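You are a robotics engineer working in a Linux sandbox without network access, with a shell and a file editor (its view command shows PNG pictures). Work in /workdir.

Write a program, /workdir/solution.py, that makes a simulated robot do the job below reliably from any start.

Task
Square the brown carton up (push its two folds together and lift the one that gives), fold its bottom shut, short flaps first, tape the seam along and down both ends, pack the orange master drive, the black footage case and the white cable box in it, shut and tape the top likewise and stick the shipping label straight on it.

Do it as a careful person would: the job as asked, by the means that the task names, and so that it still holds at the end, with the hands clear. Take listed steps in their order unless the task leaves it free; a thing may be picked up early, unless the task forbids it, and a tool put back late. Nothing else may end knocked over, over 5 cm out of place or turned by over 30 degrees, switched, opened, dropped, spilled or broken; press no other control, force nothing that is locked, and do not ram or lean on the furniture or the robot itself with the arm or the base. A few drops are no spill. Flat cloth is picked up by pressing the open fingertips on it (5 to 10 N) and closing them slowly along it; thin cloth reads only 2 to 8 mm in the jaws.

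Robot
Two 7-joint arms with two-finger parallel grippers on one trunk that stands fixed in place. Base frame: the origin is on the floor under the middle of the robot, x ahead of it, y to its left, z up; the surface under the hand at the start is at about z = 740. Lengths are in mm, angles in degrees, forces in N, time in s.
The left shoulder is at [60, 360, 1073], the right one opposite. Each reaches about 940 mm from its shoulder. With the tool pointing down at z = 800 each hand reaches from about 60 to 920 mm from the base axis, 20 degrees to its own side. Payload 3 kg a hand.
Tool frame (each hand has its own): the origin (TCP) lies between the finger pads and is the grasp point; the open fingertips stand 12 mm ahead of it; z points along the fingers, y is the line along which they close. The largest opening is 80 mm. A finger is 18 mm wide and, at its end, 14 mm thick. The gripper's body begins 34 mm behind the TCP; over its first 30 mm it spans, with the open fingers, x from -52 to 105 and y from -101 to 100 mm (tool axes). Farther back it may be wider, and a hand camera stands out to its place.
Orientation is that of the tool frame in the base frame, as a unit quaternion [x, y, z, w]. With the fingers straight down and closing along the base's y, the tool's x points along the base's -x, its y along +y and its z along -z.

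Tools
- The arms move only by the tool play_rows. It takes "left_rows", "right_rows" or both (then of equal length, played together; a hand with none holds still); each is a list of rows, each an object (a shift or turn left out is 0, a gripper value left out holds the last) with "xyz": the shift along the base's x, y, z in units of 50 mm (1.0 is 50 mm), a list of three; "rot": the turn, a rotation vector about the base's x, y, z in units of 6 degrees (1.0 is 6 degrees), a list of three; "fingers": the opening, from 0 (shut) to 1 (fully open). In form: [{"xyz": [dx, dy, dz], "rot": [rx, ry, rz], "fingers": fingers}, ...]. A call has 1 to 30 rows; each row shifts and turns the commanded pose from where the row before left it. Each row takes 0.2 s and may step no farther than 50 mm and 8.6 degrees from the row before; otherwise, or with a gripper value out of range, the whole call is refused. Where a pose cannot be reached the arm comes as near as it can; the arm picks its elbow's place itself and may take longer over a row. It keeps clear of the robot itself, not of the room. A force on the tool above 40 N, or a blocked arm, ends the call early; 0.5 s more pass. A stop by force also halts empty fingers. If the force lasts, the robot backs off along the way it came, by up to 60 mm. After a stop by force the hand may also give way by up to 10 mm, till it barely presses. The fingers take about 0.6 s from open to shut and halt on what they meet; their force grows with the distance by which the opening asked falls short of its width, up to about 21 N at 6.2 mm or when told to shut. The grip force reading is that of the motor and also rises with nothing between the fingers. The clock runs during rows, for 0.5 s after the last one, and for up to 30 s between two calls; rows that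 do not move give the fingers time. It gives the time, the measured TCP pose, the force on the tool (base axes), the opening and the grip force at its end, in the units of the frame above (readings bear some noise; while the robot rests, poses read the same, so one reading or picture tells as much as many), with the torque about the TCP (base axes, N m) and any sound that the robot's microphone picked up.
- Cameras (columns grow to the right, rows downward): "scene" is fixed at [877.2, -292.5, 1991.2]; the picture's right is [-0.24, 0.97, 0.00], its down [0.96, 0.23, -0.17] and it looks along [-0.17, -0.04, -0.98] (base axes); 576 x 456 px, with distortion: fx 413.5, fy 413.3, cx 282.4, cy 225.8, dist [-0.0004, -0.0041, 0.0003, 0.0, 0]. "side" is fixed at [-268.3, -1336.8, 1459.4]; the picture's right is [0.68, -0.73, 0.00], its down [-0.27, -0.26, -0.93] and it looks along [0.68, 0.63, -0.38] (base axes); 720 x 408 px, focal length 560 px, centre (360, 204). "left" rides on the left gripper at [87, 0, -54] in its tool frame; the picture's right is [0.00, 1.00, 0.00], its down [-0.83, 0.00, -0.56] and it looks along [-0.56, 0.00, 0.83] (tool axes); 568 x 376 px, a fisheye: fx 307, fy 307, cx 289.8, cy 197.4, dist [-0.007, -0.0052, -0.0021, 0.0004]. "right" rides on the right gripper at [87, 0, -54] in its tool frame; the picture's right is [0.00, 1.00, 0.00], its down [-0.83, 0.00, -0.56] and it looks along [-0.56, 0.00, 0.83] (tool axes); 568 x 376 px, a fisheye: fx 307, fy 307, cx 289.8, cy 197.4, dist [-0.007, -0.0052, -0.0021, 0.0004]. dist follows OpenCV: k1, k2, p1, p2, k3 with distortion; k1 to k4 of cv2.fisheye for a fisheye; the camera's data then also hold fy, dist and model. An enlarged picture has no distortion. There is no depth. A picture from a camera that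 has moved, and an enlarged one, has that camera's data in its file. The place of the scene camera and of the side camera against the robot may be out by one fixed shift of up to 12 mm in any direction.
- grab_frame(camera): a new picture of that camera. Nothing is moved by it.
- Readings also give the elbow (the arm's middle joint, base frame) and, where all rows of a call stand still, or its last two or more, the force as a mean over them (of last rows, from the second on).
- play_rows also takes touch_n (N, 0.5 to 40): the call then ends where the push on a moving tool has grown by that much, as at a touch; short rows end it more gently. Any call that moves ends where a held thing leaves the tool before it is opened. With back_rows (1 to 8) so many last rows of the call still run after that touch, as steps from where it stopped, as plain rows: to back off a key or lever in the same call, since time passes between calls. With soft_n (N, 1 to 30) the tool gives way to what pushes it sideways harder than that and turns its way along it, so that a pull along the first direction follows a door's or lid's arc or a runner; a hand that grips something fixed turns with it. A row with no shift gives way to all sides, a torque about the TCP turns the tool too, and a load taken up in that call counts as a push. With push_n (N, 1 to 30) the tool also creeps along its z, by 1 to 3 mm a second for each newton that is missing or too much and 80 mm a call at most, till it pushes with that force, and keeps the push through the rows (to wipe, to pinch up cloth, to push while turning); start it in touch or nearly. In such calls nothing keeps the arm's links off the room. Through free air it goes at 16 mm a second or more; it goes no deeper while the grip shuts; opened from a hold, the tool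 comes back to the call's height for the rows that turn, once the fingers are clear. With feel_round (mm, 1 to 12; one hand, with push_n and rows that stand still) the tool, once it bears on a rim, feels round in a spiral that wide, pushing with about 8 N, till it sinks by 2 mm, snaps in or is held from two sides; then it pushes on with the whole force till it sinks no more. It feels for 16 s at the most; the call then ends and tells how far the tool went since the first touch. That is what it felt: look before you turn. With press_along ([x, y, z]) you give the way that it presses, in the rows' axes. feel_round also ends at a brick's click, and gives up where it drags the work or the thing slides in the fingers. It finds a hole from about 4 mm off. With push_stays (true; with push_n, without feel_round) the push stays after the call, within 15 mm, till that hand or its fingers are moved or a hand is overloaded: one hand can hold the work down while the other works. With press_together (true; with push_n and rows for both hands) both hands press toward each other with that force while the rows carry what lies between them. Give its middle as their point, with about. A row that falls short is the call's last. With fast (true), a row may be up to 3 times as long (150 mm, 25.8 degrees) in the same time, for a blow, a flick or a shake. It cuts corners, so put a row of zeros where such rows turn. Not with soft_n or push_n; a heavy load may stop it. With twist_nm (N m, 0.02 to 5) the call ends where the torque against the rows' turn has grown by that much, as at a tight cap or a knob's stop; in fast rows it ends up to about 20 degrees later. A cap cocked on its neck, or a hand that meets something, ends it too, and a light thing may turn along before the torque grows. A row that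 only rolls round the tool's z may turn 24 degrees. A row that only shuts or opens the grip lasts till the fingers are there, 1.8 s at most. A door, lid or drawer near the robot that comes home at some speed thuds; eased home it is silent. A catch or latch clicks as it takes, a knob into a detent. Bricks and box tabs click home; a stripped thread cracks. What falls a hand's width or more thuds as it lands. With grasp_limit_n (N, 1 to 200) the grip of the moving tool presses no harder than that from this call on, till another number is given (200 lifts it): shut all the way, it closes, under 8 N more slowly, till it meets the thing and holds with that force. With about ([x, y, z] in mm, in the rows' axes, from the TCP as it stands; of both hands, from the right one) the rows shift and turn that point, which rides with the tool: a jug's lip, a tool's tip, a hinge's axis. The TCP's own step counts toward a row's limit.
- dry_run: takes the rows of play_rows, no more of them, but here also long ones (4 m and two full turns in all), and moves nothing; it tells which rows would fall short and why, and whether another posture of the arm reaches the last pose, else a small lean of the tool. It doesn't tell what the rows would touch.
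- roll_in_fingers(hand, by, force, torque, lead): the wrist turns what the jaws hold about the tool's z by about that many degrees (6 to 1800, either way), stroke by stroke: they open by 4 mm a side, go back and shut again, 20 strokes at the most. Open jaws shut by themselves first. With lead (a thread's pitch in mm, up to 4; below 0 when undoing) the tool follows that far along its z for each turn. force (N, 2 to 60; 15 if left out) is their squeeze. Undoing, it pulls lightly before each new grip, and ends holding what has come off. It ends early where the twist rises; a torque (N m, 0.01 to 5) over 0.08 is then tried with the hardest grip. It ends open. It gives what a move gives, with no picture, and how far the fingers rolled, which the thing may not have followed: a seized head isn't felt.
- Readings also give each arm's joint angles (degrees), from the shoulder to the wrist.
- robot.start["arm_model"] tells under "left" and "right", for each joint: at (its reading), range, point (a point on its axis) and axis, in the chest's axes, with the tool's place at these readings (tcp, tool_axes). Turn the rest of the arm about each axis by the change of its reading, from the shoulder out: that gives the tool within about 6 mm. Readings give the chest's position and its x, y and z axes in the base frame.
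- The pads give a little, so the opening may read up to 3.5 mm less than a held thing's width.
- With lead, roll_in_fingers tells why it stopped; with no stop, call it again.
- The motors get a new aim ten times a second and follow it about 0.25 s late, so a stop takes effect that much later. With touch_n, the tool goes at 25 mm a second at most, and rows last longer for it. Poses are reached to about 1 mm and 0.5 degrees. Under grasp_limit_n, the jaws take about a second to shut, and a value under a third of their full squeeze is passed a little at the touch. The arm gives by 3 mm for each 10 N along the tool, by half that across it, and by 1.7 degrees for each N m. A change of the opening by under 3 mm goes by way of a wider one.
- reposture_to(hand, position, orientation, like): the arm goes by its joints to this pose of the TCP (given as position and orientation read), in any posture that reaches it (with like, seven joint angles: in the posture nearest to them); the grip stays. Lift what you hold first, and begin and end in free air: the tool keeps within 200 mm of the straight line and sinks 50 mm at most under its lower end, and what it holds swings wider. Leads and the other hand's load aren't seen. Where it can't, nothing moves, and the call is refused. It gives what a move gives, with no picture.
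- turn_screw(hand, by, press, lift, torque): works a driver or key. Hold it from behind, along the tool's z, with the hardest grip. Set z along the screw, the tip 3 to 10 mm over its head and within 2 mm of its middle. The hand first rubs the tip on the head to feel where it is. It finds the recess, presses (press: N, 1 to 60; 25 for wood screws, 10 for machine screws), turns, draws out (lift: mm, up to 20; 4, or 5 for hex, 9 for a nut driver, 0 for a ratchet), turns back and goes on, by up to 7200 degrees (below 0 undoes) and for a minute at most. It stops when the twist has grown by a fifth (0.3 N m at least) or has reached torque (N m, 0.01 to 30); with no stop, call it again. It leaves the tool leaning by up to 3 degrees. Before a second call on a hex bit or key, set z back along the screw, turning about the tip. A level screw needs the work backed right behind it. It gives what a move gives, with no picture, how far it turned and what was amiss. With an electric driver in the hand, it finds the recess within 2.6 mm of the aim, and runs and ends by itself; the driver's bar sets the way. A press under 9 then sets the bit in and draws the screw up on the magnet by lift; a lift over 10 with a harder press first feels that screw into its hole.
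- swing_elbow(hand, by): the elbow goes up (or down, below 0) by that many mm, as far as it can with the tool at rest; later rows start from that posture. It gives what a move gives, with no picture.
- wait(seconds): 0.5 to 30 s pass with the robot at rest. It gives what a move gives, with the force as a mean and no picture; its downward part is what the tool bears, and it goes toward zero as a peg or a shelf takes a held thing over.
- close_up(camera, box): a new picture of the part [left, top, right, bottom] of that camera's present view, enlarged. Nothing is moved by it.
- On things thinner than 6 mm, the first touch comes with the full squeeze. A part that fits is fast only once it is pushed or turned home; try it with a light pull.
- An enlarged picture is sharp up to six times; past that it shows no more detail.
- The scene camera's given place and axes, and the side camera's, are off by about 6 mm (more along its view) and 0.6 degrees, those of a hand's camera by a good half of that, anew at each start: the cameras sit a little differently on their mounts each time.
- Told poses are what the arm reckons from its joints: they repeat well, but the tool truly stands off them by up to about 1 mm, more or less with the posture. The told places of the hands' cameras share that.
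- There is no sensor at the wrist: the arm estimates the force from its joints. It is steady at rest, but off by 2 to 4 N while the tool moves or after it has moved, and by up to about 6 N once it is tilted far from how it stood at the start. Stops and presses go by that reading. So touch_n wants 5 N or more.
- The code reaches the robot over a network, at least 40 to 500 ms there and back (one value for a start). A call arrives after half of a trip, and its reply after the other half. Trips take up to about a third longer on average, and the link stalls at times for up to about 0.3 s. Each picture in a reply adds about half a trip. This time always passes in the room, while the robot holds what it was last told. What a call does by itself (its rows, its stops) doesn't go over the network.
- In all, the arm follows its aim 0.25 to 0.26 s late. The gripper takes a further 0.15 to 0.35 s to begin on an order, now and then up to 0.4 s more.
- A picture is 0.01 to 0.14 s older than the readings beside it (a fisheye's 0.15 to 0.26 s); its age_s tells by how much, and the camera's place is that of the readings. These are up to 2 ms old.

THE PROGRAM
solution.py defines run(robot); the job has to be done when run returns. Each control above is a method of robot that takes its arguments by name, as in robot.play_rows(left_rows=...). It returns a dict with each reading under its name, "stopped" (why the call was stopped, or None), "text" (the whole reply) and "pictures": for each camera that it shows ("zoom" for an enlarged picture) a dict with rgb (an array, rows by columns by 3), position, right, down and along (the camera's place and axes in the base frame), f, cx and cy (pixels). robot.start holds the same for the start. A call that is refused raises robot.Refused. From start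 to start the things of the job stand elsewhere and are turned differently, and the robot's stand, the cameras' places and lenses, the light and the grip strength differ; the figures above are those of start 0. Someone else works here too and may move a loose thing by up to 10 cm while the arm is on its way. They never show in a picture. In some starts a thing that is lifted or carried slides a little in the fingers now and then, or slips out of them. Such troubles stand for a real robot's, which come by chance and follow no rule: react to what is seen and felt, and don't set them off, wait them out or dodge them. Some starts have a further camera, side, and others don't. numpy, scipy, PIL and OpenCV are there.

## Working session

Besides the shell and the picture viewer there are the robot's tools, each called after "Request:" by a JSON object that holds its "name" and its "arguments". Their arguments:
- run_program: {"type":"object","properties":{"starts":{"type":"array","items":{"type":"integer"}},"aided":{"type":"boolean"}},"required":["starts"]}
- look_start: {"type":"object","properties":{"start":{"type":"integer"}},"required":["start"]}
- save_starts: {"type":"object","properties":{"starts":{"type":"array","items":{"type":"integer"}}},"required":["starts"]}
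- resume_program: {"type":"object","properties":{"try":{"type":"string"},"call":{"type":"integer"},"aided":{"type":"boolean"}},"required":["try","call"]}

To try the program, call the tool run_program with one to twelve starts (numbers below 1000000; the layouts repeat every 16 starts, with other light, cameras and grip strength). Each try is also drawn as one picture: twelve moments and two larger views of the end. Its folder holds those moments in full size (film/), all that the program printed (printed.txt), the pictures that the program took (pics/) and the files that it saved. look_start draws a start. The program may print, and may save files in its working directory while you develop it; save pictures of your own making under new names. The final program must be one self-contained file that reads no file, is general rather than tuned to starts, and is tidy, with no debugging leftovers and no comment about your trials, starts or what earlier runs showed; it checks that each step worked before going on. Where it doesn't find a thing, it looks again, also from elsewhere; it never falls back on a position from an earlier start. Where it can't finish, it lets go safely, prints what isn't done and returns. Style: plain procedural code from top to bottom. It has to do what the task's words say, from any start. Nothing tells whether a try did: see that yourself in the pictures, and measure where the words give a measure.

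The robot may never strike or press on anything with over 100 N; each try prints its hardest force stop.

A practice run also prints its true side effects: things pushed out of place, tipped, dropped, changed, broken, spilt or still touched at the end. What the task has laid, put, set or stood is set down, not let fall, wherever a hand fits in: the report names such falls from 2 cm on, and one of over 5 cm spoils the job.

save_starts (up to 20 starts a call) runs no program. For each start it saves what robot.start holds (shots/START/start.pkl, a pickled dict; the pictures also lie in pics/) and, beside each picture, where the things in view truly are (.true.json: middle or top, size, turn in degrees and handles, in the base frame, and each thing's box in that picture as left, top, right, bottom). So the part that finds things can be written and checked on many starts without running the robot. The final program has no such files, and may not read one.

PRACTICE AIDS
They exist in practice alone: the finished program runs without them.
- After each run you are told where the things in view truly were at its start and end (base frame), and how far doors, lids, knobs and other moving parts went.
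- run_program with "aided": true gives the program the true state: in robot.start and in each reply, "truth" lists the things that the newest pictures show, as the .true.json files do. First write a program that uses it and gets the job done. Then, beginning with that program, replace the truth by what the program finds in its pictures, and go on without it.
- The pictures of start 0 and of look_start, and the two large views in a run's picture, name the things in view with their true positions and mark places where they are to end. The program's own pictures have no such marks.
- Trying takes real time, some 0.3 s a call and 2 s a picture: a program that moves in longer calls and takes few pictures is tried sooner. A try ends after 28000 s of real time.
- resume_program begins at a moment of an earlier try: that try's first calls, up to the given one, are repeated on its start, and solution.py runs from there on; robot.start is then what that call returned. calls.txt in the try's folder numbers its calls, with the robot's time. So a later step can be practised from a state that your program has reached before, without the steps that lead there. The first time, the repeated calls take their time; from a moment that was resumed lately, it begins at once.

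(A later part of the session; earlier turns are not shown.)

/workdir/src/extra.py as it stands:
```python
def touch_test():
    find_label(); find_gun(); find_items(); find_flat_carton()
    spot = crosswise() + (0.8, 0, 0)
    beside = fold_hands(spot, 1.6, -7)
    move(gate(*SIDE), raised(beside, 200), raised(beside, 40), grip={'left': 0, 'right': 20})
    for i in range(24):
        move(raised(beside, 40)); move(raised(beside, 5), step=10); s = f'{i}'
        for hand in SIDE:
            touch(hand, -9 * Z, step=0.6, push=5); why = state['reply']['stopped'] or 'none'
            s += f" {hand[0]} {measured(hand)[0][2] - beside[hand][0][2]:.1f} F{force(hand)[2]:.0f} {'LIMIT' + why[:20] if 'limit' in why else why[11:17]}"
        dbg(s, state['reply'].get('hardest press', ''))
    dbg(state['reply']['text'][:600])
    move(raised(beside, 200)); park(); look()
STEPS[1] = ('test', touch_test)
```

```bash
cd /workdir && rm src/extra.py; cat src/d_find.py src/z_run.py
```

```text
# ---------------------------------------------------------------- finding things

def camera_view(camera, picture):
    return dict(as_view(picture, state['correction'] * (camera == 'scene')), camera=camera, picture=picture)


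def look(camera='scene'):
    """The camera's picture of things as they have been since the last move."""
    if camera not in state['views']:
        state['views'][camera] = camera_view(camera, call('grab_frame', camera=camera)['pictures'][camera])
    return state['views'][camera]


def look_closer(view, point, radius):
    """An enlarged picture, from the view's camera, of what lies within the radius of the point."""
    size = vec(*view['rgb'].shape[1::-1])
    half = size / 2 * min(1, 2 * view['f'] * radius / np.linalg.norm(point - view['position']) / size.min())
    middle = np.clip(project(view, point), half, size - half)
    reply = call('close_up', camera=view['camera'], box=[int(v) for v in (*(middle - half), *(middle + half))])
    return camera_view(view['camera'], reply['pictures']['zoom'])


def looks(name, place):
    """Pictures in which to seek a thing until it is found: the scene camera's, then a hand's from both sides of the place."""
    park()
    yield look()
    hand = 'left' if place[1] > -100 else 'right'
    for side in (-90, 90):
        dbg('   LOOK AGAIN', name)  #D
        above = vec(min(place[0], 600), place[1] + side, 1130), rot(Y, 20) @ DOWN
        move(gate(hand), {hand: above}, step=49, grip=80, may_stop=True)
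        yield look(hand)
    raise Unfinished(f'the {name} is not to be seen')


def remember(name, spot, parts):
    """Keeps the scene camera's picture of a thing that has been found."""
    park()
    state['seen'][name] = look(), at(spot, np.vstack(parts))


def check_unmoved(name):
    """Raises if mat has come bare where the thing was last seen."""
    before, corners = state['seen'][name]
    old, new = tone(before, 'green'), tone(look(), 'green')
    mat = np.percentile(old[region(before, at(state['mat'], block(*MAT_SIZE, MAT)))], 75)
    bared = region(before, corners) & (old < mat - 0.4) & (new > mat - 0.12)
    dbg_bared(cv2.erode(bared.astype(np.uint8), np.ones((2, 2))).sum())  #D
    require(cv2.erode(bared.astype(np.uint8), np.ones((2, 2))).sum() < 25, f'the {name} was moved meanwhile')


def find_mat():
    place = vec(600, -200, MAT)
    for view in looks('packing mat', place):
        spot, contrast = find_patches(view, 'green', [(0, 0, *MAT_SIZE)], place, 400, range(-12, 13, 2), grain=8)
        if contrast > 0.06:
            state['mat'] = fit_outline(view, 'green', lambda: [block(*MAT_SIZE, MAT)], spot, (8, 4))[0]
            return


def calibrate():
    """Shows the scene camera the right hand's fingertips in several places, and corrects the camera's pose."""
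    scene, rotation = look(), rot(X, 80) @ rot(Z, -90) @ DOWN
    move(gate('right'), {'right': (vec(450, -450, 1120), rot(X, 40) @ rot(Z, -90) @ DOWN)}, step=49, grip=0)
    sightings = []
    for x, y, z in ((500, -120, 1050), (680, -120, 900), (680, 120, 1050), (500, 120, 880), (590, 0, 860), (590, 0, 1080)):
        go('right', (vec(x, state['mat'][1] + y, z), rotation), step=49, may_stop=True)
        position, held = measured('right')
        picture = look_closer(scene, position, 80)['picture']
        pixel = find_fingers(as_view(picture), position, held)
        if pixel is not None:
            sightings.append((picture, position + held @ FINGER_FACE, pixel))
    require(len(sightings) >= 4, 'the scene camera does not show the fingers')
    state['correction'] = camera_correction(sightings)


def find_label():
    place = at(state['mat'], (90, 310, LABEL_Z))
    for view in looks('label', place):
        spot, contrast = find_patches(view, 'bright', [(0, 0, *LABEL_SIZE)], place, 130, range(-40, 41, 5))
        if contrast > 0.35:
            view = look_closer(view, at(spot, LABEL_Z * Z), 100)
            state['label'] = fit_outline(view, 'bright', lambda: [block(*LABEL_SIZE, LABEL_Z)], spot, (4, 1.5))[0]
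            state['prints']['label'] = print_on(view, state['label'], LABEL_Z, 31)
            return park()


def gun_shape():
    hub = [ROLL + (37 * cos(angle), 37 * sin(angle), GUN_Z + 24) for angle in range(0, 360, 20)]
    return [HANDLE + block(131, 24, GUN_Z - 13, GUN_Z + 9), np.array(hub)]


def gun_parts():
    """The handle, the roll, and the roller with the tape that runs to it."""
    def drum(centre, radius):
        return [centre + (radius * cos(angle), radius * sin(angle), z) for angle in range(0, 360, 20) for z in (-24, 24)]

    return HANDLE + block(131, 24, -14, 11), drum(ROLL, ROLL_RADIUS), drum(ROLLER, ROLLER_RADIUS) + drum(ROLL + (38, 37, 0), 1)


def gun_points(stance, points):
    """Where points of the gun are, in its spot's axes, as it lies that way."""
    turn = rot(Y, -stance[1]) @ rot(X, stance[0])
    return np.asarray(points) @ turn.T + (MAT - np.min(np.vstack(gun_parts()) @ turn[2])) * Z


def fit_gun(view, handle, stances):
    """Fits the gun's outline in each stance, from where its handle shows. Gives the best contrast, spot and stance."""
    fits, sight = [], at(handle, GUN_Z * Z) - view['position']
    for stance in stances:
        parts = [gun_points(stance, part) for part in gun_parts()]
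        middle = gun_points(stance, HANDLE)
        place = view['position'] + sight * (middle[2] - view['position'][2]) / sight[2]
        for turn in (0, 180):
            guesses = [(*at((*place[:2], yaw), (x, y, 0) - middle)[:2], yaw)
                       for yaw in handle[2] + turn + np.arange(-32, 33, 8) for x in (-30, -15, 0, 15, 30) for y in (-10, 0, 10)]
            fits.append((*fit_outline(view, 'red', lambda: parts, guesses, (8, 3))[::-1], stance))
    if len(stances) > 1 or max(f[0] for f in fits) < .27: dbg(f"[{D['n']}] gun", *(f'{s[0]}:{fm(v)} c{c:.2f}' for c, v, s in sorted(fits, key=lambda f: -f[0])[:3]), dbg_true('red tape gun'))  #D
    return max(fits, key=lambda fit: fit[0])


def find_gun():
    """Finds the tape gun, and tells which way up it lies."""
    dropped = 'tape gun' in state['lifted']
    place = at(state['mat'], (0, -280, GUN_Z))
    for view in looks('tape gun', place):
        handle, contrast = find_patches(view, 'crimson', [(0, 0, 131, 27)], place, 560 if dropped else 330,
                                        allowed=lambda points: on_table(points) | on_table(points + 180 * X))
        dbg_low('handle', contrast, 0.45)  #D
        if contrast > 0.25:
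            view = look_closer(view, at(handle, GUN_Z * Z), 240 if dropped else 200)
            contrast, spot, stance = fit_gun(view, handle, STANCES if dropped else [READY])
            if contrast > 0.19:
                if stance == READY:
                    spot = fit_outline(view, 'red', gun_shape, spot, (3, 1.5))[0]
                state['gun'] = vec(*spot[:2], wrap(spot[2]))
                remember('tape gun', spot, gun_shape())
                return stance


def on_table(points):
    return np.abs(within(state['mat'], points)[..., 0] - 100) < MAT_SIZE[0] / 2 + 110


def ground(spot):
    """Height of what an item lies on: the mat, the table, or the edge between them."""
    inside = np.min(np.divide(MAT_SIZE, 2) - np.abs(within(state['mat'], (*spot[:2], 0))[:2]))
    return np.interp(inside, (-45, 15), (TABLE, MAT))


def item_top(name, spot):
    return ground(spot) + ITEMS[name]['size'][2]


def search_item(name, view, place, reach):
    """Rough spot and contrast of an item. One with a sticker shows as two patches, unless it has fallen on its face."""
    def allowed(points):
        free = on_table(points) & (np.abs(within(state['label'], points)[..., :2] - (26, 0)).max(-1) > 70)
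        if 'carton' in state['seen']:
            hidden = region(view, state['seen']['carton'][1])
            free &= ~map_coordinates(hidden, project(view, points).T[::-1], order=0).T
        return free

    item = ITEMS[name]
    (length, width, height), sticker = item['size'], item['sticker']
    whole, ends = [(0, 0, length, width)], [(s * (length + sticker) / 4, 0, (length - sticker) / 2, width) for s in (-1, 1)]
    for patches in [whole] if not sticker else [ends, whole] if name in state['lifted'] else [ends]:
        spot, contrast = find_patches(view, item['tone'], patches, place + (height - 4) * Z, reach, allowed=allowed)
        if contrast > 0.28:
            break
    return spot, contrast


def fit_item(name, view, spot):
    item, base = ITEMS[name], ground(spot)
    length, width, height = item['size']
    if item['sticker']:
        parts = [np.vstack([block(length, width, base + 4, base + height - 4), block(length - 8, width - 8, base, base + height)])]
    else:
        parts = [block(length, width, base, base + height), block(length, width, base + height)]
    return fit_outline(view, item['tone'], lambda: parts, spot, (5, 2.5, 1), creases=not item['sticker'])[0]


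def find_items():
    """Finds the items that are still to be packed: where they last lay, or else anywhere on the left."""
    place = at(state['mat'], (0, 330, MAT))
    for name, last in state['items'].items():
        for view in looks(name, place):
            spot, contrast = (None, 0) if last is None else search_item(name, view, at(last, MAT * Z), 25)
            if contrast < 0.3:
                spot, contrast = search_item(name, view, place, 480)
            if contrast > 0.2:
                view = look_closer(view, at(spot, (MAT + 12) * Z), 100)
                spot = state['items'][name] = fit_item(name, view, spot)
                state['prints'][name] = print_on(view, spot, item_top(name, spot), 20)
                dbg_item(name, spot, contrast)  #D
                break
    park()


def flat_shape():
    return [block(*FLAT_SIZE, MAT + 1, MAT + 12)]


def lying_shape(skew):
    """The opened carton on a long wall, its short walls that far off their usual lean; the spot is the lower wall's."""
    floor = block(2 * HALF_LONG + CARD, FLAT_SIZE[1], MAT + 1)
    return [np.vstack([floor, floor + vec(cos(LYING_ANGLE + skew), 0, sin(LYING_ANGLE + skew)) * 2 * HALF_SHORT + 5 * Z])]


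def flap_point(side, half, crease, angle, radius, gap):
    """A point off the outer face of a flap that is folded in by the angle, and that face's normal."""
    normal = vec(0, side * cos(angle), sin(angle))
    return vec(0, side * (half - radius * sin(angle)), crease + radius * cos(angle)) + normal * (CARD + gap), normal


def standing_shape(middle, short=0, long=0):
    """The carton with its walls' middle at that height and its upper flaps folded in by these angles."""
    def flap(side, half, crease, angle, width):
        return np.array([flap_point(side, half + CARD / 2, middle + crease, angle, radius, -gap * CARD)[0] + x * width / 2 * X
                         for radius in (0, FLAP) for gap in (0.5, 1.5) for x in (-1, 1)])

    parts = [block(2 * (HALF_LONG + CARD) - 1, 2 * (HALF_SHORT + CARD) - 1, MAT + 1, middle + SHORT_CREASE + 1)]
    parts += [flap(s, HALF_SHORT, LONG_CREASE, long, 2 * HALF_LONG - 5) for s in (-1, 1)]
    parts += [flap(s, HALF_LONG, SHORT_CREASE, short, 2 * HALF_SHORT - 7)[:, [1, 0, 2]] for s in (-1, 1)]
    if short == long:
        parts = [np.vstack(parts)]
    return lambda skew: [part + np.outer(part[:, 1] * sin(skew), X) for part in parts]


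def upended_shape(skew):
    """The carton on a short wall, its open top toward the robot."""
    return [block(2 * LONG_CREASE + FLAP, 2 * (HALF_SHORT + CARD), MAT + 1, 2 * ON_SHORT_WALL - MAT) - FLAP / 2 * X
            + np.outer(np.repeat((-1, 1), 4), HALF_LONG * sin(skew) * Y)]


def find_flat_carton():
    """Finds the flat carton; its x runs from the upper short wall to the upper long one, as the slots between the flaps tell."""
    place = at(state['mat'], (MAT + 10) * Z)
    for view in looks('flat carton', place):
        spot, contrast = find_patches(view, 'warm', [(0, 0, *FLAT_SIZE)], place, 300, range(-90, 90, 3), grain=6)
        if contrast > 0.2:
            view = look_closer(view, at(spot, MAT * Z), 270)
            spot = fit_outline(view, 'warm', flat_shape, spot, (8, 4, 2))[0]
            u, v = np.meshgrid(HALF_LONG - HALF_SHORT + np.arange(-12, 13), np.r_[-125:-60:3, 62:125:3])
            profiles = [sample(view, 'dark', at(spot, np.dstack([s * u, v, np.full_like(u, MAT + 11)]))).mean(0) for s in (-1, 1)]
            turned = np.argmax([profile.max() - np.median(profile) for profile in profiles])
            state['carton'] = vec(*spot[:2], wrap(spot[2] + 90 + 180 * turned) - 90)
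            dbg('flat', state['carton'])  #D
            return remember('carton', spot, flat_shape())


def find_carton(*shapes):
    """Finds the carton near where it was left. Tells whether it is more like the first of the shapes than like the others."""
    place, offsets = at(state['carton'], ON_FLAPS * Z), range(-100, 101, 25)
    guesses = [(*state['carton'] + (x, y, yaw), 0) for x in offsets for y in offsets for yaw in (0, -12, 12, -24, 24)]
    for view in looks('carton', place):
        view = look_closer(view, place, 260)
        rough = fit_outline(view, 'warm', shapes[0], guesses, (12,))[0]
        fits = [fit_outline(view, 'warm', shape, rough, (5, 1.5)) for shape in shapes]
        best = np.argmax([contrast for _, contrast in fits])
        fit, contrast = fits[best]
        dbg_carton(view, shapes[best], fit, [contrast for _, contrast in fits])  #D
        if contrast > 0.14:
            state.update(carton=fit[:3], skew=fit[3])
            remember('carton', fit, shapes[best](fit[3]))
            return best == 0


def tape_contrast(view, places, along):
    """How much warmer, or brighter with glare, the seam shows at each of these places than the card on both sides."""
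    patch = np.array([u * along + v * Y for u in range(-4, 5, 2) for v in range(-6, 7, 2)])
    patches = at(lengthwise(), [[place + y * Y + patch for y in (-46, 0, 46)] for place in places])
    tones = [np.median(sample(view, kind, patches), axis=-1) for kind in ('warm', 'bright')]
    return np.max([np.min(values[:, 1:2] - values[:, ::2], axis=1) for values in tones], axis=0)


def seam_places(top):
    return [vec(x, 11, top) for x in range(-110, 111, 5)]


# ---------------------------------------------------------------- room to work

def fixtures():
    """The label feeder and the tape gun as blocks, each (spot, length, width, top)."""
    def part(spot, offset, *size):
        return (vec(*at(spot, offset)[:2], spot[2]), *size)

    label, gun = state['label'], state['gun']
    return [(label, *LABEL_SIZE, LABEL_Z), part(label, 26 * X, 120, 120, LABEL_Z),
            part(gun, HANDLE, 140, 24, GUN_Z + 13), part(gun, ROLLER + (-25, 12, 0), 75, 50, GUN_Z + 24),
            *(part(gun, ROLL, 108 * cos(angle), 108 * sin(angle), GUN_Z + 24) for angle in (15, 35, 55, 75))]


def item_blocks(without=None):
    return [(spot, *ITEMS[name]['size'][:2], MAT + ITEMS[name]['size'][2])
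            for name, spot in state['items'].items() if name != without]


def obstacles(without=None):
    return fixtures() + item_blocks(without)


def clearance(points, blocks):
    """The least distance of the points from the blocks; below zero if one lies inside."""
    least = np.inf
    for spot, length, width, top in blocks:
        outside = np.abs(within(spot, points)) - (length / 2, width / 2, top)
        least = min(least, np.min(np.linalg.norm(np.maximum(outside, 0), axis=-1) + np.minimum(outside.max(-1), 0)))
    return least


def hand_points(pose, width):
    """Points on the outside of a hand whose fingers are that far apart."""
    points = [(x, s * (width / 2 + y), z) for x in (-10, 10) for s in (-1, 1) for y, z in ((0, 12), (14, 12), (25, -25))]
    points += [(s * x, y, z) for s in (-1, 1) for y in range(-100, 101, 20) for x, z in ((20, -34), (30, -108))]
    points += [(x, y, z) for y in (-15, 15) for x, z in ((-52, -40), (60, -60), (99, -46), (112, -62))]
    points += [(r * cos(angle), r * sin(angle), z) for r, z in ((55, -150), (110, -190)) for angle in range(0, 360, 30)]
    return pose[0] + np.array(points) @ pose[1].T


def rim_points(spot, length, width):
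    """Points round the foot of a rectangle."""
    along = np.linspace(-0.5, 0.5, 17)
    return at(spot, [(u * length, v * width, MAT) for u in along for v in along if max(abs(u), abs(v)) == 0.5])


# ---------------------------------------------------------------- the job

def look_round():
    park()
    find_mat()
    calibrate()
    park()
    find_mat()


STEPS = [
    ('look round', look_round),
    ('square the carton up', square_up),
    ('stand the carton bottom up', stand_bottom_up),
    ('fold the bottom shut', fold_shut, ON_FLAPS),
    ('tape the bottom', tape_seam, ON_FLAPS),
    ('turn the carton over', turn_over),
    *((f'pack the {name}', pack_item, name) for name in ITEMS),
    ('fold the top shut', fold_shut, ON_BOTTOM),
    ('tape the top', tape_seam, ON_BOTTOM),
    ('stick the label on', stick_label),
]


def succeeds(name, step, *arguments):
    try:
        step(*arguments)
    except (Unfinished, state['robot'].Refused) as trouble:
        print(f'An attempt to {name} failed: {trouble}')
        dbg_crash('RETRY')  #D
        return False
    except Exception:  #D
        dbg_crash('CRASH')  #D
        raise  #D
    return True


def run(robot):
    state.update(robot=robot, reply=robot.start, heard='', correction=np.zeros(6), items=dict.fromkeys(ITEMS),
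                 views={}, seen={}, prints={}, held={}, lifted=set(), doubted=np.zeros(3), greyness=0)
    state['aim'] = {hand: measured(hand) for hand in SIDE}
    for number, step in enumerate(STEPS):
        if not dbg_step(number, step[0]): continue  #D
        failures, state['begun'] = 0, set()
        while not succeeds(*step):
            failures += 1
            if not succeeds('let go', let_go) or failures == 6:
                print('Not done: ' + '; '.join(name for name, *_ in STEPS[number:]))
                return
    print('Done: the carton is packed, taped and labelled.')
```

```bash
cd /workdir && cat src/e_carton.py
```

```text
# ---------------------------------------------------------------- squaring the carton up

def work_spot():
    """Where on the mat both arms reach the carton well, its seam pointing at the right shoulder."""
    x, y = state['mat'][:2]
    x, y = np.clip(595, x - 85, x + 70), np.clip(-270, y - 20, y + 25)
    return vec(x, y, bearing('right', (x, y)))


def taping_spot(middle):
    """Where the level tape gun passes the right shoulder, and the hand that holds it is above the table or off its edge."""
    x = np.clip(590, state['mat'][0] - 85, state['mat'][0] + (95 if middle == ON_FLAPS else -35))
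    return vec(x, np.interp(x, (460, 610), (-335, -260)), np.interp(x, (560, 610), (22, 10)))


def lengthwise():
    """The carton's spot with x along its long walls, away from the robot."""
    return vec(*state['carton'][:2], wrap(state['carton'][2], 180))


def crosswise():
    """The carton's spot with x along its short walls, away from the robot."""
    return vec(*state['carton'][:2], wrap(state['carton'][2] + 90, 180))


def flat_route():
    """Spots on the flat carton's way to where both hands have room at its folds: first off its neighbours, then round."""
    def room(spot):
        hands = fold_hands(spot + (0, 0, 90), 1.6, -7)
        points = np.vstack([hand_points(hands['left'], 0), hand_points(hands['right'], 20), rim_points(spot, *FLAT_SIZE)])
        return min(clearance(points, fixtures()), 5), min(clearance(points, item_blocks()), 6)

    start, mat = state['carton'], state['mat']
    offset = np.r_[within(mat, (*start[:2], 0))[:2] + 20, start[2] + 90 - mat[2]]
    if np.all(np.abs(offset) < (40, 35, 6)) and min(room(start)) > 2:
        return [start]
    end = max((vec(*at(mat, (x, y, 0))[:2], mat[2] - 90) for x in (-25, -40, -10) for y in (-15, -25, -5, -35)), key=room)
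    if np.all(np.abs(end - start) < 4):
        return [start]
    middle = vec((start[0] + end[0]) / 2, mat[1] - 14 if abs(end[2] - start[2]) > 10 else end[1], start[2])
    return [start, *np.linspace(middle, end, 9)]


def drag_flat_carton(route):
    """Presses the flat carton with both hands and slides it along the route."""
    line = rot(Z, -(route[0][2] + route[-1][2]) / 2) @ Y

    def hands(spot, heights):
        yaw = (spot[2] - (route[0][2] + route[-1][2]) / 2) / 2
        return {hand: by_tips(at(spot, 105 * s * line + heights[hand] * Z), rot(Z, yaw) @ rot(X, -12 * s) @ rot(Z, -90 * s) @ DOWN)
                for hand, s in SIDE.items()}

    heights = dict.fromkeys(SIDE, MAT + 22)
    move(gate(*SIDE), raised(hands(route[0], heights), 200), raised(hands(route[0], heights), 30), grip=20)
    check_unmoved('carton')
    move(hands(route[0], heights), step=10)
    for hand in SIDE:
        require(touch(hand, -22 * Z), 'the flat carton was not felt')
        heights[hand] = measured(hand)[0][2] - 14
    move(*(hands(spot, heights) for spot in route), step=12)
    note('dragged')  #D
    move(raised(hands(route[-1], heights), 200))


def fold_hands(spot, angle, squeeze, slide=0, tip=1.6, lean=8, press=0):
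    """The hands on the two folds, with the lower short wall raised to the angle and the lower long wall to tip."""
    hinge = vec(-25, HALF_SHORT - HALF_LONG + slide, MAT)
    left = hinge + 2 * HALF_LONG * vec(0, cos(tip), sin(tip)) + (0, -squeeze, -2.6)
    right = hinge + (2 * HALF_SHORT - press) * vec(0, -cos(angle), sin(angle)) + (0, squeeze, 4.2)
    stop, hook = rot(X, -lean) @ rot(Z, -90) @ DOWN, rot(X, 10.4 + tip) @ DOWN
    return {'left': pose_at(spot, left - stop @ (-9, 0, 11), stop),
            'right': pose_at(spot, right - hook @ (0, -10, 8), hook)}


def open_carton():
    """Pushes the two folds together, lifts the one that gives, and bends the corners past square so that they stay."""
    spot, lifts = crosswise(), dict.fromkeys(SIDE, 0.0)
    slide = state['mat'][1] - 110 - spot[1]

    def hands(*arguments, **named):
        return {hand: moved(pose, lifts[hand] * Z) for hand, pose in fold_hands(spot, *arguments, **named).items()}

    beside = hands(1.6, -7)
    move(gate(*SIDE), raised(beside, 200), raised(beside, 40), grip={'left': 0, 'right': 20})
    check_unmoved('carton')
    move(raised(beside, 5), step=10)
    for hand, gap in (('left', 1.3), ('right', 0.6)):
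        touch(hand, -9 * Z, step=0.6, push=5)
        lifts[hand] = np.clip(measured(hand)[0][2] - beside[hand][0][2], -2.5, 1) + gap
    note(f'touched {fm(list(lifts.values()), 1)}')  #D
    move(hands(1.6, -7), hands(1.6, 0), hands(2, 8), step=1.5)
    note('pushed')  #D
    move(*(hands(*stage) for stage in ((4, 8), (6, 7), (10, 5), (16, 3), (25, 1.5), (40, 0.5, 0, 2), (55, 0.5, 0, 2.6))), step=5)
    note('55')  #D
    free = force('right')[2]
    stages = ((56, 4, 12), (62, 8, 25), (72, 13, 36), (82, 17, 44), (88, 17, 45))
    move(*(hands(angle, 0.5, slide, tip, lean) for angle, tip, lean in stages), step=7, turn=3)
    move(hands(88, 0.5, slide, 16, 43, 1), step=1.5)
    note('88')  #D
    upright = force('right')[2] - free > 3
    shift('left', 15 * Y, step=2, may_stop=True)
    shift('left', vec(-40, 60, 200))
    require(upright, 'the carton did not open')
    bends = ((95, 1), (108, 0.5), (120, 0), (130, 0), (115, 0), (100, 0), (85, 0), (100, 0), (115, 0), (130, 0))
    returns = [(angle, -1) for angle in range(118, 60, -12)]
    go('right', *(hands(angle, 0, slide, 0, press=press)['right'] for angle, press in bends), step=7)
    note('130')  #D
    go('right', *(hands(angle, 0, slide, 0, press=press)['right'] for angle, press in returns), step=8)
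    shift('right', vec(0, -30, 10), step=5)
    shift('right', 120 * Z)
    state['carton'] = vec(*at(spot, (0, HALF_SHORT + slide, 0))[:2], state['carton'][2])


def square_up():
    for _ in range(6):
        find_label()
        find_gun()
        find_items()
        find_flat_carton()
        route = flat_route()
        fold = (*at(route[-1], (-FLAT_SIZE[0] / 2 - 14, -25, 0))[:2], route[-1][2])
        needed = [(spot, *FLAT_SIZE, MAT + 13) for spot in route[1:]] + [(fold, 26, 30, MAT + 13)]
        if items_on(needed):
            move_item_aside(items_on(needed)[0], needed, [(route[0], *FLAT_SIZE, MAT + 13)])
        elif len(route) > 1:
            drag_flat_carton(route)
        else:
            open_carton()
            find_carton(lying_shape)
            return require(state['skew'] > -20, 'the carton fell flat again')
    raise Unfinished('the flat carton could not be laid ready')


# ---------------------------------------------------------------- turning the carton

def roll(start, end, half_gap, heights, pitch, hold, angle=90):
    """Squeezes the carton between both hands and turns it forward by the angle while it goes from spot to spot.

    heights are those of the walls' middle before, during and after; hold is where the hands bear on the walls.
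    """
    def hands(part, height, gap):
        turn = rot(Y, angle * part)
        return {hand: pose_at(start + (end - start) * part, height * Z + turn @ (hold + s * (half_gap + CARD + 14.7 + gap) * Y),
                              turn @ rot(Y, pitch) @ rot(X, -65 * s) @ rot(Z, 90 * s) @ DOWN) for hand, s in SIDE.items()}

    (before, during, after), lift = heights, 25 if angle else 0
    if measured('left')[0][1] > 600:
        outside = hands(0, 1060, 120)
        move(gate(*SIDE), step=49, grip=80)
        reposture('left', outside['left'], (25, 35, 10, 100, 90, 45, 5))
        reposture('right', outside['right'], (-12, 30, -17, 110, 60, 92, -10))
        check_unmoved('carton')
    move(hands(0, before + 60, 45), hands(0, before, 35), hands(0, before, 10), step=25)
    free = force('left') - force('right')
    note('beside', q=True)  #D
    move(hands(0, before, -3.5), step=3)
    note('squeezed')  #D
    move(hands(0, before + lift, -3.5), hands(0.25, during, -3.5), hands(0.5, during, -3.5), hands(0.75, during, -3.5),
         hands(1, after + lift, -3.5), hands(1, after + lift / 4, -3.5), step=12, turn=4)
    note('rolled', q=True)  #D
    held = (force('left') - force('right') - free)[1] > 4
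    move(hands(1, after, -3.5), hands(1, after, 8), step=3)
    move(hands(1, after + 55, 14), hands(0.5, after + 70, 50), step=20)
    state['carton'] = vec(*end[:2], state['carton'][2] + end[2] - start[2])
    require(held, 'the carton slipped from between the hands')


def leave_sideways():
    """Takes both hands from the carton's sides up past its flaps."""
    move({hand: (vec(*state['aim'][hand][0][:2], 1050) + (-90, 50 * s, 0), state['aim'][hand][1]) for hand, s in SIDE.items()},
         may_stop=True)


def shove_carton(middle, target):
    """Slides the shut carton to the target spot between both hands."""
    park()
    roll(lengthwise(), target, HALF_SHORT, (middle, middle + 2, middle), 0, 25 * Z, angle=0)
    leave_sideways()


def stand_bottom_up():
    find_carton(lying_shape)
    start = vec(*at(state['carton'], HALF_SHORT * cos(LYING_ANGLE + state['skew']) * X)[:2], crosswise()[2])
    roll(start, work_spot(), HALF_LONG, (ON_LONG_WALL - 2, 930, ON_FLAPS), -45, 30 * Z)
    leave_sideways()
    find_carton(standing_shape(ON_FLAPS))


def turn_over():
    """Rolls the carton forward onto a short wall, and from there onto its taped bottom."""
    def bottom_is_up():
        dbg(f'   face {np.median(tape_contrast(look(), seam_places(ON_FLAPS + LONG_CREASE), X)):.2f}')  #D
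        return np.median(tape_contrast(look(), seam_places(ON_FLAPS + LONG_CREASE), X)) > 0.05

    state['carton'], spot = lengthwise(), work_spot()
    spot[1] = min(spot[1], state['mat'][1] + 5)
    if find_carton(standing_shape(ON_BOTTOM), upended_shape):
        if 'upended' in state['begun'] and not bottom_is_up():
            return
        state['begun'].add('upended')
        roll(lengthwise(), spot * (1, 1, 0) + (25, 0, 0), HALF_SHORT, (ON_FLAPS, 945, ON_SHORT_WALL), -45, 0 * Z)
    roll(lengthwise(), spot, HALF_SHORT, (ON_SHORT_WALL, 895, ON_BOTTOM), -62, -30 * X)
    leave_sideways()
    require(find_carton(standing_shape(ON_BOTTOM), upended_shape) and not bottom_is_up(), 'the carton is not open at the top')


def slide_carton(middle, target):
    """Pinches an upright long flap and leads the carton to the target spot."""
    start = vec(*state['carton'][:2], wrap(state['carton'][2] + 35, 180) - 35)
    edge = middle + LONG_CREASE + FLAP

    def pinch(spot, height):
        return pose_at(spot, (0, -HALF_SHORT - CARD / 2, edge + height), DOWN)

    move(gate('right'), {'right': pinch(start, 60)}, step=49, grip=50)
    check_unmoved('carton')
    go('right', pinch(start, -20), step=15)
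    fingers(0, 'right')
    note('pinched', 'r')  #D
    require(1 < opening('right') < 8, 'the flap is not between the fingers')
    go('right', *(pinch(spot, -19) for spot in np.linspace(start, target, 9)), step=12, turn=5)
    note('slid', 'r')  #D
    fingers(50, 'right')
    go('right', pinch(target, 60))
    state['carton'] = np.array(target)


# ---------------------------------------------------------------- folding

def fold_short_flaps(middle):
    """Folds both short flaps in at once, and on past level by closing the fingers, so that they stay down."""
    spot = crosswise()

    def hands(angle, radius, gap=-2):
        poses = {}
        for hand, s in SIDE.items():
            rotation = rot(X, -15 * s) @ DOWN
            point, normal = flap_point(s, HALF_LONG, middle + SHORT_CREASE, angle, radius, gap)
            corner = min((rotation @ (0, -s * y, 12) for y in (40, 54)), key=normal.dot)
            poses[hand] = pose_at(spot, point + 29 * X - corner, rotation)
        return poses

    move(gate(*SIDE), raised(hands(0, 62, 20), 90), step=49, grip=80)
    check_unmoved('carton')
    move(hands(0, 62, 15), step=20)
    move(*(hands(angle, 62) for angle in (0, 20, 40, 60, 74)), step=8)
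    for _ in range(2):
        move(*(hands(angle, 50) for angle in (90, 110, 125)), step=8)
        fingers(15, *SIDE, may_stop=True)
        note('bent')  #D
        fingers(80, *SIDE, may_stop=True)
        move(*(hands(angle, 50, 0) for angle in (110, 90, 72)), step=8, grip=80)
    move(raised(hands(72, 50, 0), 110), step=20)


def fold_long_flaps(middle):
    """Folds both long flaps shut at once, a few times over to weaken their creases."""
    spot = lengthwise()

    def hands(angle, radius=62, gap=-3):
        poses = {}
        for hand, s in SIDE.items():
            rotation = rot(X, -30 * s) @ rot(Z, -90 * s) @ DOWN
            point, normal = flap_point(s, HALF_SHORT, middle + LONG_CREASE, angle, radius, gap)
            poses[hand] = pose_at(spot, *by_tips(point + normal * 9 * abs(normal @ rotation[:, 0]), rotation))
        return poses

    move(gate(*SIDE), raised(hands(0, gap=30), 90), step=49, grip=80)
    check_unmoved('carton')
    move(hands(0, gap=20), step=20)
    move(hands(0, 65), hands(20, 65), step=5)
    note('20')  #D
    for _ in range(3):
        move(*(hands(angle) for angle in (40, 60, 75, 90)), step=7)
        if _ == 2: note('90')  #D
        move(*(hands(angle, gap=0) for angle in (75, 60, 40)), step=10)
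    move(raised(hands(20, gap=30), 60))


def fold_shut(middle):
    all_up, short_in, all_in = standing_shape(middle), standing_shape(middle, 90), standing_shape(middle, 90, SPRUNG_ANGLE)
    across = work_spot() - (0, 0, 90)
    find_carton(all_up, short_in)
    if not near(state['carton'], across, 50, 15):
        slide_carton(middle, across)
        find_carton(all_up, short_in)
    fold_short_flaps(middle)
    require(find_carton(short_in, all_up), 'the short flaps did not stay down')
    slide_carton(middle, taping_spot(middle))
    find_carton(short_in)
    fold_long_flaps(middle)
    require(find_carton(all_in, short_in), 'the long flaps did not stay folded')
```

```bash
cd /workdir && cat src/f_tape.py
```

```text
# ---------------------------------------------------------------- taping

def overturn(pose, most=120):
    """By how much the pose would take the right hand's last joint more than so far from its middle."""
    return wrist_turn('right', pose) - np.clip(wrist_turn('right', pose), -most, most)


def feel_down_to(pose):
    go('right', moved(pose, 110 * Z))
    touch('right', -110 * Z, step=5, push=12)
    require(measured('right')[0][2] - pose[0][2] < 10, 'the hand met something on its way to the tape gun')


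def fetch_gun(stance):
    """Carries a dropped gun back to its place. One that stands on edge is taken by the roll and tipped over there."""
    start, end = state['gun'], state['gun place']
    blocks = fixtures()[:2] + item_blocks() + [carton_block(state['carton'])]
    centre, back, width, leans = GUN_Z * Z, 0, 23, (0, -10, 10)
    if stance[1]:
        centre, back, width = gun_points(stance, ROLL), ROLL_RADIUS - 18, ROLL_WIDTH + 5
        leans = (25, 40) if stance == ON_NOSE else range(-30, 31, 15)
        roll, yaw = (-10 * X, end[2] + 180) if stance == ON_BACK else (ROLL, end[2] + 0.75 * stance[1])
        end = vec(*at((*at(end, roll)[:2], yaw), (-centre[0], ROLL_RADIUS + 10, 0))[:2], yaw)

    def hold(spot, turn, lean, tilt=0):
        rotation, pivot = rot(Y, lean) @ rot(Z, turn) @ DOWN, vec(0, -ROLL_WIDTH / 2, MAT)
        position = pivot + rot(X, tilt) @ (centre - back * rotation[:, 2] - pivot) + (ground(spot) - MAT) * Z
        return pose_at(spot, position, rot(X, tilt) @ rotation)

    def merit(how):
        pose = hold(start, *how)
        stretch = np.linalg.norm((pose[0] - 210 * pose[1][:, 2])[:2] - SHOULDER['right'])
        return (min(clearance(hand_points(pose, width + 25), blocks), 12) - max(stretch - 740, 0) / 3
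                - abs(overturn(pose, 150)) - abs(overturn(hold(end, *how))) / 8 - abs(how[1]) / 10)

    turn, lean = max(((turn, lean) for turn in (0, 180) for lean in leans), key=merit)
    dbg('fetch', stance, turn, lean, round(merit((turn, lean))))  #D
    yaw = end[2] + overturn(hold(end, turn, lean))
    end = vec(*at((*at(end, centre)[:2], yaw), -centre)[:2], yaw)
    first, last = hold(start, turn, lean), hold(end, turn, lean, 45 * bool(stance[1]))
    lifted, carried = ((vec(*position[:2], 1030 + 2.5 * back), rotation) for position, rotation in (first, hold(end, turn, lean)))
    move(gate('right'), step=49, grip=width + 25)
    swing_to('right', lifted)
    feel_down_to(first)
    grasp('right', 'tape gun', width, width + 25)
    go('right', lifted, step=25)
    swing_to('right', carried)
    go('right', moved(last, 150 * Z), moved(last, 20 * Z), step=25, turn=6)
    touch('right', -20 * Z, step=1.5)
    note('set', 'r', q=True)  #D
    fingers(width + 25, 'right')
    del state['held']['right']
    go('right', moved(last, -45 * last[1][:, 2]), step=5)
    shift('right', 200 * Z, may_stop=True)


def flip_gun():
    """Lets the upturned gun hang from the end of its handle, turns it round and lays it down on its other side."""
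    length, start, place = ROLLER[0] + ROLLER_RADIUS + 100, state['gun'], state['gun place']

    def hold(spot, turn, angle=0):
        """The hand on the handle's end, with the gun raised about its roller by the angle."""
        position = (length * (1 - cos(angle)) - 100, 0, MAT + length * sin(angle) + (GUN_Z + 2 - MAT) * cos(angle))
        return pose_at(spot, position, rot(Y, min(abs(angle - 50) - 40, 0)) @ rot(Z, turn) @ DOWN)

    turn = 0 if overturn(hold(start, 180), 140) else 180
    end = vec(min(place[0], 565), place[1], place[2] if turn else -10)
    first, upright = hold(start, turn), hold(end, 180 - turn, 90)
    move(gate('right'), step=49, grip=46)
    swing_to('right', moved(first, 260 * Z))
    feel_down_to(first)
    fingers(0, 'right', grasp_limit_n=9)
    note('end', 'r', q=True)  #D
    require(opening('right') > 15, 'the tape gun is not in the hand')
    go('right', (at(start, (-40, 0, MAT + length + 40)), first[1]), step=15)
    note('hangs', 'r', q=True); dbg_side()  #D
    swing_to('right', moved(upright, 40 * Z))
    touch('right', -45 * Z, step=2, push=5)
    note('stands', 'r', q=True); dbg_side()  #D
    go('right', *(hold(end, 180 - turn, angle) for angle in range(80, -1, -10)), step=12)
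    note('lies', 'r', q=True)  #D
    fingers(46, 'right', grasp_limit_n=200)
    shift('right', 260 * Z)


def ready_gun():
    """Finds the tape gun. If it was dropped, lays it as it lay before."""
    for _ in range(6):
        stance = find_gun()
        if 'tape gun' not in state['lifted']:
            state['gun place'] = state['gun']
        offset = state['gun'] - state['gun place']
        if stance == UPSIDE_DOWN:
            flip_gun()
        elif stance != READY or np.linalg.norm(offset[:2]) > 25 or abs(wrap(offset[2])) > 10:
            fetch_gun(stance)
        else:
            return state['lifted'].discard('tape gun')
    raise Unfinished('the tape gun could not be laid ready')


def take_gun():
    """Grasps the handle with one finger up against the roll, which keeps the gun from turning in the jaws."""
    def on_handle(x, height=0):
        return pose_at(state['gun'], (x, 0, GUN_Z + height), DOWN)

    move(gate('right'), {'right': on_handle(-3, 200)}, {'right': on_handle(-3, 50)}, grip=46)
    check_unmoved('tape gun')
    go('right', on_handle(-3), step=12)
    fingers(28, 'right')
    go('right', on_handle(GUN_GRIP + 3), step=2)
    grasp('right', 'tape gun', 23, 46)
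    state['held']['right']['pose'] = pose_at(state['gun place'], (GUN_GRIP - 1, 0, GUN_Z), DOWN)
    state['lifted'].add('tape gun')
    dbg_gun()  #D
    position, rotation = on_handle(GUN_GRIP, 120)
    go('right', (position, rotation), (vec(540, position[1], GUN_Z + 330), rotation), step=30)


def run_tape(spot, top):
    """Holds the long flaps shut with the left hand, and rolls tape up the far end, along the seam and down the near end."""
    end, along, reach = HALF_LONG + CARD, rot(Z, spot[2]) @ X, ROLLER - GUN_GRIP * X
    on_both = pose_at(spot, *by_tips(vec(-68, 0, top + 4.5), rot(Z, -35) @ rot(Y, -30) @ DOWN))
    on_one = pose_at(spot, *by_tips(vec(0, 70, top + 4), rot(X, -26) @ rot(Z, -90) @ DOWN))

    def gun_pose(x, z, lean, y=-5):
        """The pose that has the roller's axle at x along the seam and z above the top, the handle leaning toward the robot."""
        axes = rot(Y, -lean) @ np.column_stack([-Z, X, -Y])
        return pose_at(spot, vec(x, y, top + z) - axes @ reach, axes @ DOWN)

    def roller(*stages, **options):
        if DETAIL: return dbg_roller(stages, options, gun_pose, spot, top, reach)  #D
        go('right', *(gun_pose(*stage) for stage in stages), **options)

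    move(gate('left'), step=49, grip=76)
    reposture('left', moved(on_both, 150 * Z), (45, 30, 10, 85, -35, 45, 55))
    go('left', moved(on_both, 70 * Z))
    check_unmoved('carton')
    go('left', moved(on_both, -8.5 * Z), step=6)
    note('held', 'l', q=True)  #D
    take_gun()

    roller((-20, 70, 0, -180), (60, 50, 0), (end + 10, 35, 0), (end + 32, 10, -4), (end + 24, -44, -4), step=25, turn=6)
    state['heard'] = ''
    for depth in (7, 14, 22, 32):
        roller((end - depth, -44, -4), (end - depth, -35, -4), step=3)
        if 'rip' in state['heard']:
            break
    note(f'pressed {depth}', q=True)  #D
    require('rip' in state['heard'], 'the tape did not take on the far end')
    roller((end - depth, -14, -4), (end + 8, -6, -2), step=4)
    roller((end + 13, 6, 12), (end + 12, 9, 30), (end, 16, 35), step=4, turn=4)
    note('free', 'r')  #D
    downward = dict(push_n=10, press_along=[0, 0, -1])
    roller((end - 14, 7, 35), (end - 35, 7, 30), (end - 65, 10, 12), step=4, turn=3)
    roller((15, 10, 12), step=4, **downward)
    note('mid', 'r')  #D

    go('left', moved(on_both, 40 * Z), moved(on_both, rot(Z, spot[2]) @ (-20, 90, 50)), moved(on_one, 25 * Z), step=25)
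    go('left', moved(on_one, -8 * Z), step=3)
    note('side', q=True)  #D
    roller((6 - end, 10, 12), step=4, **downward)
    reach[0] += measured('right')[0][2] - gun_pose(0, ROLLER_RADIUS, 12)[0][2]
    state['aim']['right'] = gun_pose(6 - end, ROLLER_RADIUS - 3, 12)
    note(f"top reach {reach[0]:.1f}", 'r', q=True)  #D
    roller((3 - end, 9, 30), (-end, 9, 45), step=10, turn=4)
    roller((-end - 6, 13, 55), (-end - 16, 5, 66), (-end - 20, -5, 88), (-end - 22, -10, 100), step=10, turn=4)
    note('near', q=True)  #D
    inward = dict(push_n=float(np.clip(7 - force('right') @ along, 4, 15)), press_along=along.tolist())
    rest = measured('right')[0][2] - gun_pose(0, -44, 100)[0][2]
    for stroke, step in ((2, 0.25), (rest, 4)):
        n = len(state['heard'])  #D
        shift('right', -stroke * Z, step=step, **inward)
        note(f"down {inward['push_n']:.0f} {rest:.0f} " + state['heard'][n:], 'r'); dbg_gun()  #D
    state['aim']['right'] = measured('right')
    state['begun'].add('tape')
    wall = (measured('right')[0] - gun_pose(0, -45, 100)[0]) @ along

    dbg('heard', state['heard'].replace('rip', 'r').replace(', ', ''))  #D
    state['heard'] = ''
    roller((wall - 1, -45, 87), (wall - 1, -45, 73), (wall, -45, 60), step=10, turn=4)
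    for depth, lean in ((2, 45), (4, 38), (6, 30)):
        if 'snap' not in state['heard']:
            roller((wall + depth, -45, lean), step=10, turn=4)
            note(f'cut {lean} wall {wall + end:.1f}', 'r')  #D
    roller((wall - 35, -46, 40), step=6)
    roller((wall - 40, 40, 28), (-100, 30, 0, -220), step=30, turn=6)
    dbg('rips', state['heard'].count('rip'), 'snaps', state['heard'].count('snap'))  #D
    shift('left', vec(0, 40, 100))
    put_back('right')
    state['lifted'].discard('tape gun')


def is_taped(top):
    """Looks with the right hand's camera whether the tape runs all along the seam and down both ends."""
    def view_from(x, height, yaw, point, radius):
        pose = pose_at(spot, (x, 0, top + height), rot(Z, yaw) @ DOWN)
        swing_to('right', moved(pose, (150 - height) * Z))
        go('right', pose)
        view = look_closer(look('right'), at(spot, point), radius)
        shift('right', (150 - height) * Z, may_stop=True)
        return view

    spot, contrasts = lengthwise(), []
    along = tape_contrast(look(), seam_places(top), X)
    move(gate('right'), step=49, grip=80)
    if along.min() < 0.1:
        along = np.maximum(along, tape_contrast(view_from(-60, 170, 0, top * Z, 130), seam_places(top), X))
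    for end in (-1, 1):
        place = vec(end * (HALF_LONG + CARD), 0, top - 28)
        contrasts += [*tape_contrast(view_from(150 * end, 30, 75 * (end + 1), place, 70), [place], Z)]
    dbg(f'   tape end -1 {contrasts[0]:.2f} along {along.min():.2f}\n   tape end 1 {contrasts[1]:.2f}')  #D
    return min(*along, *contrasts) > 0.05


def tape_seam(middle):
    top, shapes = middle + LONG_CREASE + CARD / 2, [standing_shape(middle, 90, angle) for angle in (90, SPRUNG_ANGLE)]
    find_carton(*shapes)
    ready_gun()
    if 'tape' in state['begun'] and is_taped(top):
        return
    if not near(state['carton'], taping_spot(middle), 15, 6):
        shove_carton(middle, taping_spot(middle))
        find_carton(*shapes)
    park()
    run_tape(lengthwise(), top)
    find_carton(*shapes)
    require(is_taped(top), 'the tape does not run along the seam and down both ends')
```

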